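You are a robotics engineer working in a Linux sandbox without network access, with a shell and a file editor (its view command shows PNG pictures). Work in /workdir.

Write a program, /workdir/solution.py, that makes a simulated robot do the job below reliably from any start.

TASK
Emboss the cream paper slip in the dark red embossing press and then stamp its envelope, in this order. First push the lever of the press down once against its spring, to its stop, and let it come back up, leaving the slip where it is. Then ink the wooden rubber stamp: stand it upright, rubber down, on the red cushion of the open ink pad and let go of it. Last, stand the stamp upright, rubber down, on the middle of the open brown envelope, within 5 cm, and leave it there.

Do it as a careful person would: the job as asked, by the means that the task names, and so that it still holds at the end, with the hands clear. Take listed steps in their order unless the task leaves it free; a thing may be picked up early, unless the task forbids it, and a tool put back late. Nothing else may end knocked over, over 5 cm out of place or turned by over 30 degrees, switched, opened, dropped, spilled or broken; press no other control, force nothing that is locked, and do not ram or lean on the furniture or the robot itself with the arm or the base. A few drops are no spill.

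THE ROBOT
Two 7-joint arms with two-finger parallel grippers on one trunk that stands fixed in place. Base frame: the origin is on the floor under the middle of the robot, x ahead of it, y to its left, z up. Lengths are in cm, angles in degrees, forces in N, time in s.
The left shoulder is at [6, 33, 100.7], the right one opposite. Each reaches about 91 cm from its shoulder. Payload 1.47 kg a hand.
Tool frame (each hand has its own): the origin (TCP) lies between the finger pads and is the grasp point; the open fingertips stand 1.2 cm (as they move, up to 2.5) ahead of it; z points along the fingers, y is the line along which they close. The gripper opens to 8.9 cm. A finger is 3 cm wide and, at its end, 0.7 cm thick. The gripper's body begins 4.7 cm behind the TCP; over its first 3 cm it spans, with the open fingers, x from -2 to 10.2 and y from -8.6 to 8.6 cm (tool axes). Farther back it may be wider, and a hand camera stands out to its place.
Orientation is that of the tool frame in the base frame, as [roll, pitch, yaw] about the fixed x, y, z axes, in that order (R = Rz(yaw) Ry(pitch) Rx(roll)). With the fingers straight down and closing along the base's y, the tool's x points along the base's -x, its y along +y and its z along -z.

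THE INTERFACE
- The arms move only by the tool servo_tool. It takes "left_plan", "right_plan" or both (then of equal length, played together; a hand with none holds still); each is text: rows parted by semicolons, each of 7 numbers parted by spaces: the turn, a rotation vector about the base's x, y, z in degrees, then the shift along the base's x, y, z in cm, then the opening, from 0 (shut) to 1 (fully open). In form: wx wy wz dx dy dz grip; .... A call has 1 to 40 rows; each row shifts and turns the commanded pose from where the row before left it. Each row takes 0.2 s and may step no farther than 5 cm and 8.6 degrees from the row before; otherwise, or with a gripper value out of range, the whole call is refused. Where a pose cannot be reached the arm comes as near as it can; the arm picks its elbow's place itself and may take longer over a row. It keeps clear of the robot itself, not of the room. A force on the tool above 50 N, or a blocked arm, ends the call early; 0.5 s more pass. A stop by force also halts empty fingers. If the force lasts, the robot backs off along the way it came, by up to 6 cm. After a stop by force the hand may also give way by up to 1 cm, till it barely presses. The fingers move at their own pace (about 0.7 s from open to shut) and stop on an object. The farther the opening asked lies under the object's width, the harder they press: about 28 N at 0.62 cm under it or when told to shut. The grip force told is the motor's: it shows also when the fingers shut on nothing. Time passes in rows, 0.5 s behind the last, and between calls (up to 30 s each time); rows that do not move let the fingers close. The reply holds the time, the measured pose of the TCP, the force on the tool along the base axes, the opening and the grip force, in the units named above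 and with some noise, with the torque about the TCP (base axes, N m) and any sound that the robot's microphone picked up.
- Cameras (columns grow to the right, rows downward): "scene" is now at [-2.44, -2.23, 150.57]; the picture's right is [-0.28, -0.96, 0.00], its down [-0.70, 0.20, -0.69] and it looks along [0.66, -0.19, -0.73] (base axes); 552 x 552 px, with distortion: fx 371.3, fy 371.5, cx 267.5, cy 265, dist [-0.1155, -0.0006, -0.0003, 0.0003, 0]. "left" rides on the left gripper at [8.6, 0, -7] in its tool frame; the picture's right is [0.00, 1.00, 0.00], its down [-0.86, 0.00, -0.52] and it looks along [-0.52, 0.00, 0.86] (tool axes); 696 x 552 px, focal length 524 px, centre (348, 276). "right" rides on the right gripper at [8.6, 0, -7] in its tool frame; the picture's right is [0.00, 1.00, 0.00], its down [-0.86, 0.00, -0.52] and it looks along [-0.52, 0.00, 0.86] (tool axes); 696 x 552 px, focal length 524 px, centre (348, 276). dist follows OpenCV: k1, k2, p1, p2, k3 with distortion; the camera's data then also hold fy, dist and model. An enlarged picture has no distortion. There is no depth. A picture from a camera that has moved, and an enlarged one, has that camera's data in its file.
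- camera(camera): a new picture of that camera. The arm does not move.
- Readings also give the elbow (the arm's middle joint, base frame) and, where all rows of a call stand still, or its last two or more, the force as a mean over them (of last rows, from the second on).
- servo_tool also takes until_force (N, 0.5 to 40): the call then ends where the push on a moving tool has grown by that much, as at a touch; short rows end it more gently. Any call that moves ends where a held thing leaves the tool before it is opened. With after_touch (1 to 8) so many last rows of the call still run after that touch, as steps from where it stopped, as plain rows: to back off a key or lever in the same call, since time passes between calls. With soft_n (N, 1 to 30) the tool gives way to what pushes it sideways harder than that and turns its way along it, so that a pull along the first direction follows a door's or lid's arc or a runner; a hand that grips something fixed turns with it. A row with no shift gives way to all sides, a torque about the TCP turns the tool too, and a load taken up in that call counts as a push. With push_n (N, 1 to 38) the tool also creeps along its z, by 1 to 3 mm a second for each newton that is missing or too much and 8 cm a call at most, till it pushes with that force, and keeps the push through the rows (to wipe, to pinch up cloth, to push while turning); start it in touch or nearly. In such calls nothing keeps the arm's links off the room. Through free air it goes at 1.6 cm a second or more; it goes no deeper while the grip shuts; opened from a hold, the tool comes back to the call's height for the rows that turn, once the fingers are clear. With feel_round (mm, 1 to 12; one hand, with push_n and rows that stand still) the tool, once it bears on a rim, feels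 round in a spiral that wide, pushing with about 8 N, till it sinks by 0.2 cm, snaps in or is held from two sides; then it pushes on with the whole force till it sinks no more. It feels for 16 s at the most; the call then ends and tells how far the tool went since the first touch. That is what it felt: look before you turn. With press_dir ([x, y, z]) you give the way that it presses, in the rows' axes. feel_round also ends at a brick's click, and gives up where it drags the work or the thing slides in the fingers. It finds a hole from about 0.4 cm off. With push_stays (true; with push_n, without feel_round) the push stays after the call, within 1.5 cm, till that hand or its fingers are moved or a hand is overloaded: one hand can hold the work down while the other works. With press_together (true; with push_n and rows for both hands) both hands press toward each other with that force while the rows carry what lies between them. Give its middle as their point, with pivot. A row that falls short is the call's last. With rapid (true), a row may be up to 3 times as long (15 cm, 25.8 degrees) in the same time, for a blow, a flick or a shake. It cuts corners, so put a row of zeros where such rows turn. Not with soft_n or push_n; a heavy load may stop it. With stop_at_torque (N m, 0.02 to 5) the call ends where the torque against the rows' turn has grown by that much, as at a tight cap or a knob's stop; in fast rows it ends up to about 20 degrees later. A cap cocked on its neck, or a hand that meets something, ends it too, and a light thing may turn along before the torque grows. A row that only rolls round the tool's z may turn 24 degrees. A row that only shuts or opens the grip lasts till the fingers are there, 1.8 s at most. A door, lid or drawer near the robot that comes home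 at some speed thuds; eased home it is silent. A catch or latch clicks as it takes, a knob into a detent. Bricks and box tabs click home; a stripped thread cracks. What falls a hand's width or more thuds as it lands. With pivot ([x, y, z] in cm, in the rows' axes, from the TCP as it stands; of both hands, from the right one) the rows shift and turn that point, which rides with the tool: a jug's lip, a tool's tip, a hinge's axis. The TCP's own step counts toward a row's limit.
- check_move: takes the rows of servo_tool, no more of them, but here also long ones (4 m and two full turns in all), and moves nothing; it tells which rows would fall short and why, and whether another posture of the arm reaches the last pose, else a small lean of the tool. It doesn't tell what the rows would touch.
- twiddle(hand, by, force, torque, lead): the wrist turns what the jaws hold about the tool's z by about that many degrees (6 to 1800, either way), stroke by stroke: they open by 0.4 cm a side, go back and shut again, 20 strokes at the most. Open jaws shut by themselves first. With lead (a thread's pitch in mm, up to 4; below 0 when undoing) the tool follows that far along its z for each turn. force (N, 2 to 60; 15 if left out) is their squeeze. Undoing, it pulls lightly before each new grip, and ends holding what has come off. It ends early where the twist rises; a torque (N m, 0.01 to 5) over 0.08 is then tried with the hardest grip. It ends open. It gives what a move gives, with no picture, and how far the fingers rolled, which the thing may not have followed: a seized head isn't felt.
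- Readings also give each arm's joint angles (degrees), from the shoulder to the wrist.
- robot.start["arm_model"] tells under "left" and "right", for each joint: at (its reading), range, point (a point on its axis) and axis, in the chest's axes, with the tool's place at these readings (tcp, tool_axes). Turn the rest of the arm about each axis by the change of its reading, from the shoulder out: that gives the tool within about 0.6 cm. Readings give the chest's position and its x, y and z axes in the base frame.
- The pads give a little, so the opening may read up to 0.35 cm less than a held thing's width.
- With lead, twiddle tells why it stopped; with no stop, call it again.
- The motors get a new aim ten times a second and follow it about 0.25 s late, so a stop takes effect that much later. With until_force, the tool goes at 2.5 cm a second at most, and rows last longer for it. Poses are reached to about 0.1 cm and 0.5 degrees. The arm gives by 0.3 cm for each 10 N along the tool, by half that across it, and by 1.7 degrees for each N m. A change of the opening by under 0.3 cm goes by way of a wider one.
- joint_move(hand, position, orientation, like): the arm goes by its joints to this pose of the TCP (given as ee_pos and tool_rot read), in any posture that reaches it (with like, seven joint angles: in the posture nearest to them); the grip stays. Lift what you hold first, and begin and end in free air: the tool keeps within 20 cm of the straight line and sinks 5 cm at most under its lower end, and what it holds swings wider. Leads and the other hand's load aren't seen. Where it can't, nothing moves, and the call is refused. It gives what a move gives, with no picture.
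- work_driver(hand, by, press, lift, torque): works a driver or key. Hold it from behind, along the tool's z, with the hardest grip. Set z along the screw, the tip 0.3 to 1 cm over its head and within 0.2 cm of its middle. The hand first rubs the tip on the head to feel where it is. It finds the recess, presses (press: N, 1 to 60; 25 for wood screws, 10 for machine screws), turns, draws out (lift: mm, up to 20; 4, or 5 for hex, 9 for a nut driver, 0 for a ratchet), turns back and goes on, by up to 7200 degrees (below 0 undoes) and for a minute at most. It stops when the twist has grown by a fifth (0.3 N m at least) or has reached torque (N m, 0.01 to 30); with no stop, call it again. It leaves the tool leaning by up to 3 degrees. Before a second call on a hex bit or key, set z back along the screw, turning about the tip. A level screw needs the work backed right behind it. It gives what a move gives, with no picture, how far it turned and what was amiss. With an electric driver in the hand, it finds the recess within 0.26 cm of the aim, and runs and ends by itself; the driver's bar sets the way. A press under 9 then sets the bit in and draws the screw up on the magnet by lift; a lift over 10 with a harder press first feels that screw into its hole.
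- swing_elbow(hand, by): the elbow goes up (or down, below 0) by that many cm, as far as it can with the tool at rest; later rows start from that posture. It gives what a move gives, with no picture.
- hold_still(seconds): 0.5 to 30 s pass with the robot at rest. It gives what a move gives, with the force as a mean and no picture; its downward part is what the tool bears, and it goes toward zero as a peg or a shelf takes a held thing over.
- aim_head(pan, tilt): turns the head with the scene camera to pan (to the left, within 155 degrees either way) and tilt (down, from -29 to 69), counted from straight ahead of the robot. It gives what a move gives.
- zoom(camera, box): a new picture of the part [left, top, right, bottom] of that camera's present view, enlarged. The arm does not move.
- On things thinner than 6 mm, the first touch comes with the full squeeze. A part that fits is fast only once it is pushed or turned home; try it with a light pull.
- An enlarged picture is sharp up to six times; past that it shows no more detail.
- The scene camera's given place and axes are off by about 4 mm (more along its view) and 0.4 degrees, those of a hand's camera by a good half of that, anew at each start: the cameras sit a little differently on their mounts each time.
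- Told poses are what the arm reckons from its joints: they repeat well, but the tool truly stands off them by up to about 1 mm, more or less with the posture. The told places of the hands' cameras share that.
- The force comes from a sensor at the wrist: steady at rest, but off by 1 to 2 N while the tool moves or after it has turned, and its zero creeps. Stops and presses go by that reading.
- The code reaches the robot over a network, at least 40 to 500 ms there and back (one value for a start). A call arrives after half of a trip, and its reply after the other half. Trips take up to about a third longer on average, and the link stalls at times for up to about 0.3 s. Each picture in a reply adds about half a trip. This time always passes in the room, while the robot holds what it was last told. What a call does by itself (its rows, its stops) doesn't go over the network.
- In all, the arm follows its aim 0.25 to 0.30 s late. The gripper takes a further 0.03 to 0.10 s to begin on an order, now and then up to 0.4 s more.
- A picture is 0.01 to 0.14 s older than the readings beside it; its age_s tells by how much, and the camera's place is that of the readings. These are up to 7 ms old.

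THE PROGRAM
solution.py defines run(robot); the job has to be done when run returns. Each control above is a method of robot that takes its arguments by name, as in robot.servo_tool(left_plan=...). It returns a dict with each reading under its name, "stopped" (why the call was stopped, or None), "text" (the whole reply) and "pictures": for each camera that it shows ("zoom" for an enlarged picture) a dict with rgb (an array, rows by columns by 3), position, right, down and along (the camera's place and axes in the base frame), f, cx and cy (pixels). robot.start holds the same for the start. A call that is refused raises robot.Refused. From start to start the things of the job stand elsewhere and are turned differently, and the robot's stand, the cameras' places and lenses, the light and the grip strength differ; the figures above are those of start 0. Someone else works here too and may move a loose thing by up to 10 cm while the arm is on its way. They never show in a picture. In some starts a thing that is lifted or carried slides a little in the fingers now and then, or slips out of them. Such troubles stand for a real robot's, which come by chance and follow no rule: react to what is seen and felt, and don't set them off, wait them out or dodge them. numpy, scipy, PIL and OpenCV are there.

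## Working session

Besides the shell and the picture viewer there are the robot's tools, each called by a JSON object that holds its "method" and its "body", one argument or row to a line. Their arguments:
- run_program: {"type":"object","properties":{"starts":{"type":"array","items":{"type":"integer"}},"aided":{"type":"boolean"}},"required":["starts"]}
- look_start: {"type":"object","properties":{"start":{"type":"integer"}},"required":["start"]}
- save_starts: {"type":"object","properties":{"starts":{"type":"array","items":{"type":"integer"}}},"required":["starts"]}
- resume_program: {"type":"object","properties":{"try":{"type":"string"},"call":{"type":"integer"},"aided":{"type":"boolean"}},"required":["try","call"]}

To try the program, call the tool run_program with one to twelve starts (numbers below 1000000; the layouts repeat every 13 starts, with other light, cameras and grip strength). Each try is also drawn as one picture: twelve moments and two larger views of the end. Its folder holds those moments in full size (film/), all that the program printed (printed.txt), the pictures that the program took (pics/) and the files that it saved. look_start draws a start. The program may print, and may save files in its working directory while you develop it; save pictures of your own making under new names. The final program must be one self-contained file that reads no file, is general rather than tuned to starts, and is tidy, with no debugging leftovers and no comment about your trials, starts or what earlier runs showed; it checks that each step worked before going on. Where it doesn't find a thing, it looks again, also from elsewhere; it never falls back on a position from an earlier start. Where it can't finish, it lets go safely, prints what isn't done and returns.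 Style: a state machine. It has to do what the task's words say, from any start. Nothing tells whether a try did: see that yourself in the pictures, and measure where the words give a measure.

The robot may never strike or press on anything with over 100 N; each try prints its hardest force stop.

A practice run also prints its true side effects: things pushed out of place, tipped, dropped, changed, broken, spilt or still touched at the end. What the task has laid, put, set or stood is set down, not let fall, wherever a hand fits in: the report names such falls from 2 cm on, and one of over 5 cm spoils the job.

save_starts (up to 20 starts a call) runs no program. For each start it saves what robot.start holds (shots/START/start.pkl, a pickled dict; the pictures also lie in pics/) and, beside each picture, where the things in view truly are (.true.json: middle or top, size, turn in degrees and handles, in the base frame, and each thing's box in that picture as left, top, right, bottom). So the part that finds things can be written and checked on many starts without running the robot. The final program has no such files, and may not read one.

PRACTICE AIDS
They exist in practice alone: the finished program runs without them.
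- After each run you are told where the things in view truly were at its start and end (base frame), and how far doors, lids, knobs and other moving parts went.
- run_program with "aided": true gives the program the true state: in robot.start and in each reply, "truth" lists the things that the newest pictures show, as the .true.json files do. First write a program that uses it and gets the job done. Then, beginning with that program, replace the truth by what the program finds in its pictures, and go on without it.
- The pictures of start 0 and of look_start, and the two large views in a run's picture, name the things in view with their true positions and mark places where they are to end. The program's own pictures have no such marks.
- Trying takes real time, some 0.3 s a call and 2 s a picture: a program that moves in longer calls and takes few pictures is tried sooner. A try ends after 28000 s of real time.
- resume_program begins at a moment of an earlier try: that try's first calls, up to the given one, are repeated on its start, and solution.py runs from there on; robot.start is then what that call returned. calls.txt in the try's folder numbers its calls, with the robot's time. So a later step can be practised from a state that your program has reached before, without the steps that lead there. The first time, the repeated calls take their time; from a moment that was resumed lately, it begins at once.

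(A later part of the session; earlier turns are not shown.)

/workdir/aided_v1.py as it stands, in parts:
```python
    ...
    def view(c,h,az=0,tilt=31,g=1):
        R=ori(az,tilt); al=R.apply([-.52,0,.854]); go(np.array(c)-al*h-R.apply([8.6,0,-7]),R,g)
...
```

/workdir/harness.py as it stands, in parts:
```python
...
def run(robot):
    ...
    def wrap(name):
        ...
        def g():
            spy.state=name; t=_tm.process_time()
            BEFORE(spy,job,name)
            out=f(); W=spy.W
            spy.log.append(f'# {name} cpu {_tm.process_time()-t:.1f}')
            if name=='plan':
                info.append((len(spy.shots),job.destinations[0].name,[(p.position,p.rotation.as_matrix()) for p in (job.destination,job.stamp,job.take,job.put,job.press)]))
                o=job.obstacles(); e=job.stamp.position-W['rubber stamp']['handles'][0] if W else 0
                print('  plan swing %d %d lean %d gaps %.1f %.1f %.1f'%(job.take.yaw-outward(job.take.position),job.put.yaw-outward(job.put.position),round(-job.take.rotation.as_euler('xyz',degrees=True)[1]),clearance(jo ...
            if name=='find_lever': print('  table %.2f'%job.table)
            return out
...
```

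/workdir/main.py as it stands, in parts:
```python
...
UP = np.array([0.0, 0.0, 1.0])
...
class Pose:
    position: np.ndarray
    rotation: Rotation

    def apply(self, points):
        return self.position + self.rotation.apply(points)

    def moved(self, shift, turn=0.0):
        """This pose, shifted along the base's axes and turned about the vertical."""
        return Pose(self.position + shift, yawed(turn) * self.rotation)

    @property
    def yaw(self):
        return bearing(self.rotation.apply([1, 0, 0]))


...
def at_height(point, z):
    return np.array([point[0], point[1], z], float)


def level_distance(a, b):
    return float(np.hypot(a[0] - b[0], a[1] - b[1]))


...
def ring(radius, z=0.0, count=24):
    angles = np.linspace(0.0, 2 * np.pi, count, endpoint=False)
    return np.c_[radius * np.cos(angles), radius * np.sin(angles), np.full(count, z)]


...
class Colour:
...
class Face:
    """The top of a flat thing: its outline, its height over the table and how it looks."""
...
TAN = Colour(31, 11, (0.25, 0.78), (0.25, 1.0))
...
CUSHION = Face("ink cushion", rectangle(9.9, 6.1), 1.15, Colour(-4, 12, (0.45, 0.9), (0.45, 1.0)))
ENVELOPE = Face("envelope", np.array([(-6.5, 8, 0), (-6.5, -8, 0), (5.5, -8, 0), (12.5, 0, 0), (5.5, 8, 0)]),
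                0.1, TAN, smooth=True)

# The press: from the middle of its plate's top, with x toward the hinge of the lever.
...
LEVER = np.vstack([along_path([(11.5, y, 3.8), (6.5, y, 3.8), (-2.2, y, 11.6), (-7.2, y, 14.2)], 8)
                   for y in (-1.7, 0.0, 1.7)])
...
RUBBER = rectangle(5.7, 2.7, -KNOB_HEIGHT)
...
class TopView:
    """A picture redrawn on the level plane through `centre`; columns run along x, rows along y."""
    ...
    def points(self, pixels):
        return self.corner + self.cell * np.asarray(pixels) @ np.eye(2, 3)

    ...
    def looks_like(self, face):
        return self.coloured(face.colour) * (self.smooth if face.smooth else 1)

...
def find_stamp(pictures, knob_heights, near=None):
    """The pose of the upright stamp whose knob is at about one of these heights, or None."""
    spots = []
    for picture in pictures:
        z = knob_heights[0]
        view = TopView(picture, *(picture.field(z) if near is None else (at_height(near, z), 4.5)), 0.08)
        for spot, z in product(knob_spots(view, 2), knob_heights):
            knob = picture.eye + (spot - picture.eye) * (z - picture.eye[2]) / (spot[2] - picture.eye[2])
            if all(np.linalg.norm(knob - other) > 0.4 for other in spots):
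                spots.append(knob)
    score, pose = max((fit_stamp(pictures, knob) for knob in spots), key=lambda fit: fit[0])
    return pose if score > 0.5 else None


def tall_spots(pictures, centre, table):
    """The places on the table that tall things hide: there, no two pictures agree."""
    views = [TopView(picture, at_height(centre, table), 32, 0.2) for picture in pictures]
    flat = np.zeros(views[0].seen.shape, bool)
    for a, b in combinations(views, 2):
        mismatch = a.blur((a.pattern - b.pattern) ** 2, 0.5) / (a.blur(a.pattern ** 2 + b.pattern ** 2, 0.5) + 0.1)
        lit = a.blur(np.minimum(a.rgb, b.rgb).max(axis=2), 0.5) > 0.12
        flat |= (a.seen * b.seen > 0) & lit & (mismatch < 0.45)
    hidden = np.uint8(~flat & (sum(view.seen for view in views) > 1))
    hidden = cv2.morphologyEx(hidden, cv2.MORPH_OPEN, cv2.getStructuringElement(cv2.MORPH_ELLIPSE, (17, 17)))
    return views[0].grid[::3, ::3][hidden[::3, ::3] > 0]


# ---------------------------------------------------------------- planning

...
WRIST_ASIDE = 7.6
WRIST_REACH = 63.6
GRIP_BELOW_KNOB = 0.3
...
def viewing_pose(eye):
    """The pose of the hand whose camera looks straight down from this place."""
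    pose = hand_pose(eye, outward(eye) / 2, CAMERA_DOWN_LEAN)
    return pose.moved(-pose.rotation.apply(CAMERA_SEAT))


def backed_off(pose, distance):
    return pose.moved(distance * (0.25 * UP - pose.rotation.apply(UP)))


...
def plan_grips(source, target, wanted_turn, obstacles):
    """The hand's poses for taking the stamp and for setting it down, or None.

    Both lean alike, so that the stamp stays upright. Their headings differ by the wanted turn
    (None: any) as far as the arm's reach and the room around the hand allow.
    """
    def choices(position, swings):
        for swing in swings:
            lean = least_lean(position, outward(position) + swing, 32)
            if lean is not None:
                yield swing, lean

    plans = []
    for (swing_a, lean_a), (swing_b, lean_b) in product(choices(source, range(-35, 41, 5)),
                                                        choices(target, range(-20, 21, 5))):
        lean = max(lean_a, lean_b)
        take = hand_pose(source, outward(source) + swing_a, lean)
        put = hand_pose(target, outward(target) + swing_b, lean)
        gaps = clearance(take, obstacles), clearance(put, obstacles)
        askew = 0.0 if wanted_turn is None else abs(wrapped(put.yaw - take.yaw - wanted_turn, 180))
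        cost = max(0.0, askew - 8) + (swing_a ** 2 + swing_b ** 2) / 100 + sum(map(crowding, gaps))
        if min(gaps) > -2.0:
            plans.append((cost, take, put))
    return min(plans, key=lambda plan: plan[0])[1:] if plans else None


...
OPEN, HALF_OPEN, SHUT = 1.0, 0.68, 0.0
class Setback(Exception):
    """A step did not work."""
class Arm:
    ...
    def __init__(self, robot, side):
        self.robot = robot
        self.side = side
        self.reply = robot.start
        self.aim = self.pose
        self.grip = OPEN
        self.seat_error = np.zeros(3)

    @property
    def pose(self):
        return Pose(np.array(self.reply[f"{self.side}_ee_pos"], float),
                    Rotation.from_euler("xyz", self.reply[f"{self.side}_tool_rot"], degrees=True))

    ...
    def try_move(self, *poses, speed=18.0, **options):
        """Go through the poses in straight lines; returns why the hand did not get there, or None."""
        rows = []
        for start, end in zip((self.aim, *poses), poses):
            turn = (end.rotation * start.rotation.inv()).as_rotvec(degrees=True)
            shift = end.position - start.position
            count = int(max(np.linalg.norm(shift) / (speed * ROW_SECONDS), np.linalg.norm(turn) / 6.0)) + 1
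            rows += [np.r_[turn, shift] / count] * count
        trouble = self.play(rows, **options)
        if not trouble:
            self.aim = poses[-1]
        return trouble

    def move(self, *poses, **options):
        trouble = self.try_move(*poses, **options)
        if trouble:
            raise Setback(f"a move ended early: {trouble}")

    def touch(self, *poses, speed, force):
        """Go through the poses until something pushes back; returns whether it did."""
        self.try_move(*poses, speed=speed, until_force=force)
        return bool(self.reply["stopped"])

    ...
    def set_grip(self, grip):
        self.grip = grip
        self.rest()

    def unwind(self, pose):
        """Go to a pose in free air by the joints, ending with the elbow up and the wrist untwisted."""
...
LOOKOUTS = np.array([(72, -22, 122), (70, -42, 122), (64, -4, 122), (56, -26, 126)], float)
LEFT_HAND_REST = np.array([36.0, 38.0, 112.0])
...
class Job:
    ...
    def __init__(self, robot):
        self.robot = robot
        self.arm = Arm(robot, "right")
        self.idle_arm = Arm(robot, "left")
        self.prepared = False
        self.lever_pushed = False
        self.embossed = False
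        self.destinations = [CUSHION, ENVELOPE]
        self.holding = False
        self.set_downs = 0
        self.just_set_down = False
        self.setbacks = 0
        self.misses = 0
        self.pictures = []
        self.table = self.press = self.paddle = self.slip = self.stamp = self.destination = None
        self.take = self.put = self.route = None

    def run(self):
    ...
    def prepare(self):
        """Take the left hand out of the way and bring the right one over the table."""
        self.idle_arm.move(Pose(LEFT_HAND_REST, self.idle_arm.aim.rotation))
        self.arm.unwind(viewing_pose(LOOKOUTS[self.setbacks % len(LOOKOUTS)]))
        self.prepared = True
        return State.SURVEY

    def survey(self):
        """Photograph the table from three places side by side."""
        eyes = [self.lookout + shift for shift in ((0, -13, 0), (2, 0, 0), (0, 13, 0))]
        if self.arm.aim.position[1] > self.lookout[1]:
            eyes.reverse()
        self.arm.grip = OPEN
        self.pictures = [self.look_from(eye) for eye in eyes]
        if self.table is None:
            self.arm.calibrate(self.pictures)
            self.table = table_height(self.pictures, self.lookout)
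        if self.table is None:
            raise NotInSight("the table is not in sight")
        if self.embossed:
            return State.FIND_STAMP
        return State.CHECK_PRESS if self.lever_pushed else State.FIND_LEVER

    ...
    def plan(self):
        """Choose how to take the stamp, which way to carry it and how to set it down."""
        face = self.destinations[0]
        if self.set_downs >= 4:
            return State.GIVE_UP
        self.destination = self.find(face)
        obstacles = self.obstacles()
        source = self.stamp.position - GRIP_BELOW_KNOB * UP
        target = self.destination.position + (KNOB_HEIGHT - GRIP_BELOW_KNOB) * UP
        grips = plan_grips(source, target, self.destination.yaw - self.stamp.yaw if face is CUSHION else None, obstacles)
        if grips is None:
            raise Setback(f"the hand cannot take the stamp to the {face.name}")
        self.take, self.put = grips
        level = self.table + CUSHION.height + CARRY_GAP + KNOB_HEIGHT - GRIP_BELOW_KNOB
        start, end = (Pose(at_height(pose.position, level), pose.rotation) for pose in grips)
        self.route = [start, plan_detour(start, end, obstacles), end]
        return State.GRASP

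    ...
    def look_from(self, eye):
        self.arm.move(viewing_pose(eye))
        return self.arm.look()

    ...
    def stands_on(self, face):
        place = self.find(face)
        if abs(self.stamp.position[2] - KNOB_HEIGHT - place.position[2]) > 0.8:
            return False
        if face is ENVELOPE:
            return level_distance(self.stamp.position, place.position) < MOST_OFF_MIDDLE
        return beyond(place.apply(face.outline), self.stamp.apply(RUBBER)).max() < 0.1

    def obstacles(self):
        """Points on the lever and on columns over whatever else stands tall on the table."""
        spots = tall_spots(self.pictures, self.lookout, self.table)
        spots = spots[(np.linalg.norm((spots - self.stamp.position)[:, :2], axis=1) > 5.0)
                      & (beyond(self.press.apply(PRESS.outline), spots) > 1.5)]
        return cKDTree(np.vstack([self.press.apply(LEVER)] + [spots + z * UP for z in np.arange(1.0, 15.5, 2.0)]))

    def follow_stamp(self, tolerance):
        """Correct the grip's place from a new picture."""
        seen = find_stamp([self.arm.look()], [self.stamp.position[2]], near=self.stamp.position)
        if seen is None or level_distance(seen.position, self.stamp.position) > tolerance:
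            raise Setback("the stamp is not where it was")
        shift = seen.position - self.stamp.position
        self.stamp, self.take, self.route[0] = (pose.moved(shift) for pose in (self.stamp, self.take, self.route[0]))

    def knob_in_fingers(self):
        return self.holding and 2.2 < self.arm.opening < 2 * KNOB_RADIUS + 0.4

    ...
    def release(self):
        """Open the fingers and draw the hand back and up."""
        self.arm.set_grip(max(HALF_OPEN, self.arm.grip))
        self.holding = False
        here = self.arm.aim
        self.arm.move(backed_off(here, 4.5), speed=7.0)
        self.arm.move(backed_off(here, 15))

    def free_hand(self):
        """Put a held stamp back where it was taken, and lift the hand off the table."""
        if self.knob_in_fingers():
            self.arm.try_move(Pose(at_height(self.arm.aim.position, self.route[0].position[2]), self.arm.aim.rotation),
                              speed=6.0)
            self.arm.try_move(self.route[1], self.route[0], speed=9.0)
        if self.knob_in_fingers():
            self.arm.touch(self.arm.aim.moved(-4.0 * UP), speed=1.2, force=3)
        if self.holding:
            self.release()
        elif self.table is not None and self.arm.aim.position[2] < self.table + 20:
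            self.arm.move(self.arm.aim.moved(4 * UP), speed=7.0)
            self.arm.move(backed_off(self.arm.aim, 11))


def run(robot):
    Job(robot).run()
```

```bash
cd /workdir && cp main.py main_v1.py && python3 - <<'EOF'
s=open('main.py').read()
def rep(a,b,n=1):
    global s
    assert s.count(a)==n,(s.count(a),a)
    s=s.replace(a,b)
rep('''ENVELOPE = Face("envelope", np.array([(-6.5, 8, 0), (-6.5, -8, 0), (5.5, -8, 0), (12.5, 0, 0), (5.5, 8, 0)]),
                0.1, TAN, smooth=True)
''','''ENVELOPE = Face("envelope", np.array([(-7.3, 8, 0), (-7.3, -8, 0), (4.7, -8, 0), (11.7, 0, 0), (4.7, 8, 0)]),
                0.1, TAN, smooth=True)
DRINK = Face("drink", ring(3.0), 10.7, Colour(0, 180, (0.0, 1.0), (0.0, 0.12)))

# The glass, with room for its straw: from the middle of its foot.
GLASS = np.vstack([ring(r, z) for r, z in zip(np.linspace(2.7, 4.5, 12), np.linspace(0.0, 19.0, 12))])
''')
rep('''    """The pose of the upright stamp whose knob is at about one of these heights, or None."""
    spots = []
''','''    """The pose of the upright stamp whose knob is at about one of these heights, or None."""
    spots = [] if near is None else [near]
''')
rep("return pose if score > 0.5 else None","return pose if score > 0.46 else None")
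i=s.index('def tall_spots'); j=s.index('# ---------------------------------------------------------------- planning')
s=s[:i]+'''def find_glass(pictures, centre, table):
    """The foot of the glass, under the place where all pictures show the dark disc of its drink, or None."""
    views = [TopView(picture, at_height(centre, table + DRINK.height), 30, 0.3) for picture in pictures]
    dark, seen = sum(view.looks_like(DRINK) for view in views), sum(view.seen for view in views)
    steps = views[0].cell * np.arange(-25, 26)
    out = np.hypot(*np.meshgrid(steps, steps)) - DRINK.radius

    def dark_share(area):
        return cv2.filter2D(dark, -1, area / area.sum()) / np.maximum(cv2.filter2D(seen, -1, area / area.sum()), 1.2)

    _, score, _, place = cv2.minMaxLoc(dark_share(out < 0) - 2 * dark_share((out > 0.6) & (out < 3.0)))
    return at_height(views[0].points(place), table) if score > 0.3 else None


'''+s[j:]
rep("WRIST_REACH = 63.6","WRIST_REACH = 64.2")
rep('''    for (swing_a, lean_a), (swing_b, lean_b) in product(choices(source, range(-35, 41, 5)),
                                                        choices(target, range(-20, 21, 5))):
        lean = max(lean_a, lean_b)
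''','''    for (swing_a, lean_a), (swing_b, lean_b), spare_lean in product(choices(source, range(-35, 41, 5)),
                                                                    choices(target, range(-20, 21, 5)), (0, 4, 8)):
        lean = max(lean_a, lean_b) + spare_lean
''')
rep('''        cost = max(0.0, askew - 8) + (swing_a ** 2 + swing_b ** 2) / 100 + sum(map(crowding, gaps))
''','''        strain = (swing_a ** 2 + swing_b ** 2) / 100 + abs(lean - 36) / 2
        cost = max(0.0, askew - 8) + strain + sum(map(crowding, gaps))
''')
rep('''        self.aim = self.pose
        if self.reply["stopped"]:
            raise Setback(f"a move ended early: {self.reply['stopped']}")
''','''        self.aim = pose
        if self.reply["stopped"]:
            self.aim = self.pose
            raise Setback(f"a move ended early: {self.reply['stopped']}")
''')
rep('''        """Take the left hand out of the way and bring the right one over the table."""
        self.idle_arm.move(Pose(LEFT_HAND_REST, self.idle_arm.aim.rotation))
        self.arm.unwind(viewing_pose(LOOKOUTS[self.setbacks % len(LOOKOUTS)]))
''','''        """Take the left hand out of the way."""
        self.idle_arm.move(Pose(LEFT_HAND_REST, self.idle_arm.aim.rotation))
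''')
rep('''        self.arm.grip = OPEN
        self.pictures = [self.look_from(eye) for eye in eyes]
''','''        first = viewing_pose(eyes[0])
        self.arm.grip = OPEN
        self.arm.move(self.arm.aim.lifted_to(first.position[2]))
        self.arm.unwind(first)
        self.pictures = [self.look_from(eye) for eye in eyes]
''')
rep('''    @property
    def yaw(self):
''','''    def lifted_to(self, z):
        return Pose(at_height(self.position, z), self.rotation)

    @property
    def yaw(self):
''')
rep("start, end = (Pose(at_height(pose.position, level), pose.rotation) for pose in grips)","start, end = (pose.lifted_to(level) for pose in grips)")
rep("self.stamp.apply(RUBBER)).max() < 0.1","self.stamp.apply(RUBBER)).max() < 0.25")
i=s.index('    def obstacles(self)'); j=s.index('    def follow_stamp')
s=s[:i]+'''    def obstacles(self):
        """Points on the tall things: the lever and the glass."""
        glass = find_glass(self.pictures, self.lookout, self.table)
        if glass is not None:
            self.glass = glass + GLASS
        return cKDTree(np.vstack([self.press.apply(LEVER), self.glass]))

'''+s[j:]
rep('''        self.pictures = []
''','''        self.pictures = []
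        self.glass = np.empty((0, 3))
''')
i=s.index('    def free_hand(self)'); j=s.index('def run(robot)')
s=s[:i]+'''    def free_hand(self):
        """Set a held stamp down, if firmly held where it was taken, and lift the hand off the table."""
        if self.knob_in_fingers():
            start, via = self.route[:2]
            here = self.arm.aim.lifted_to(start.position[2])
            passed = level_distance(here.position, start.position) > level_distance(via.position, start.position)
            self.arm.try_move(here, *[via] * passed, start, speed=8.0)
        if self.holding and self.arm.opening > 0.6:
            self.arm.touch(self.arm.aim.moved(-4.0 * UP), speed=1.2, force=3)
            self.release()
        self.holding = False
        if self.table is not None and self.arm.aim.position[2] < self.table + 15:
            self.arm.move(self.arm.aim.moved(4 * UP), speed=7.0)
            self.arm.move(backed_off(self.arm.aim, 11))


'''+s[j:]
rep("self.arm.set_grip(max(HALF_OPEN, self.arm.grip))","self.arm.set_grip(HALF_OPEN)")
open('main.py','w').write(s)
h=open('harness.py').read()
h=h.replace("'err',np.round(e,1))","'err',np.round(e,1),'glass',np.round(job.glass.mean(0)[:2]-(W['flared glass']['centre'][:2] if W else 0),1))")
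open('harness.py','w').write(h)
EOF
cat main.py harness.py > solution.py; python3 -c "import solution"
```

```text
(no output)
```

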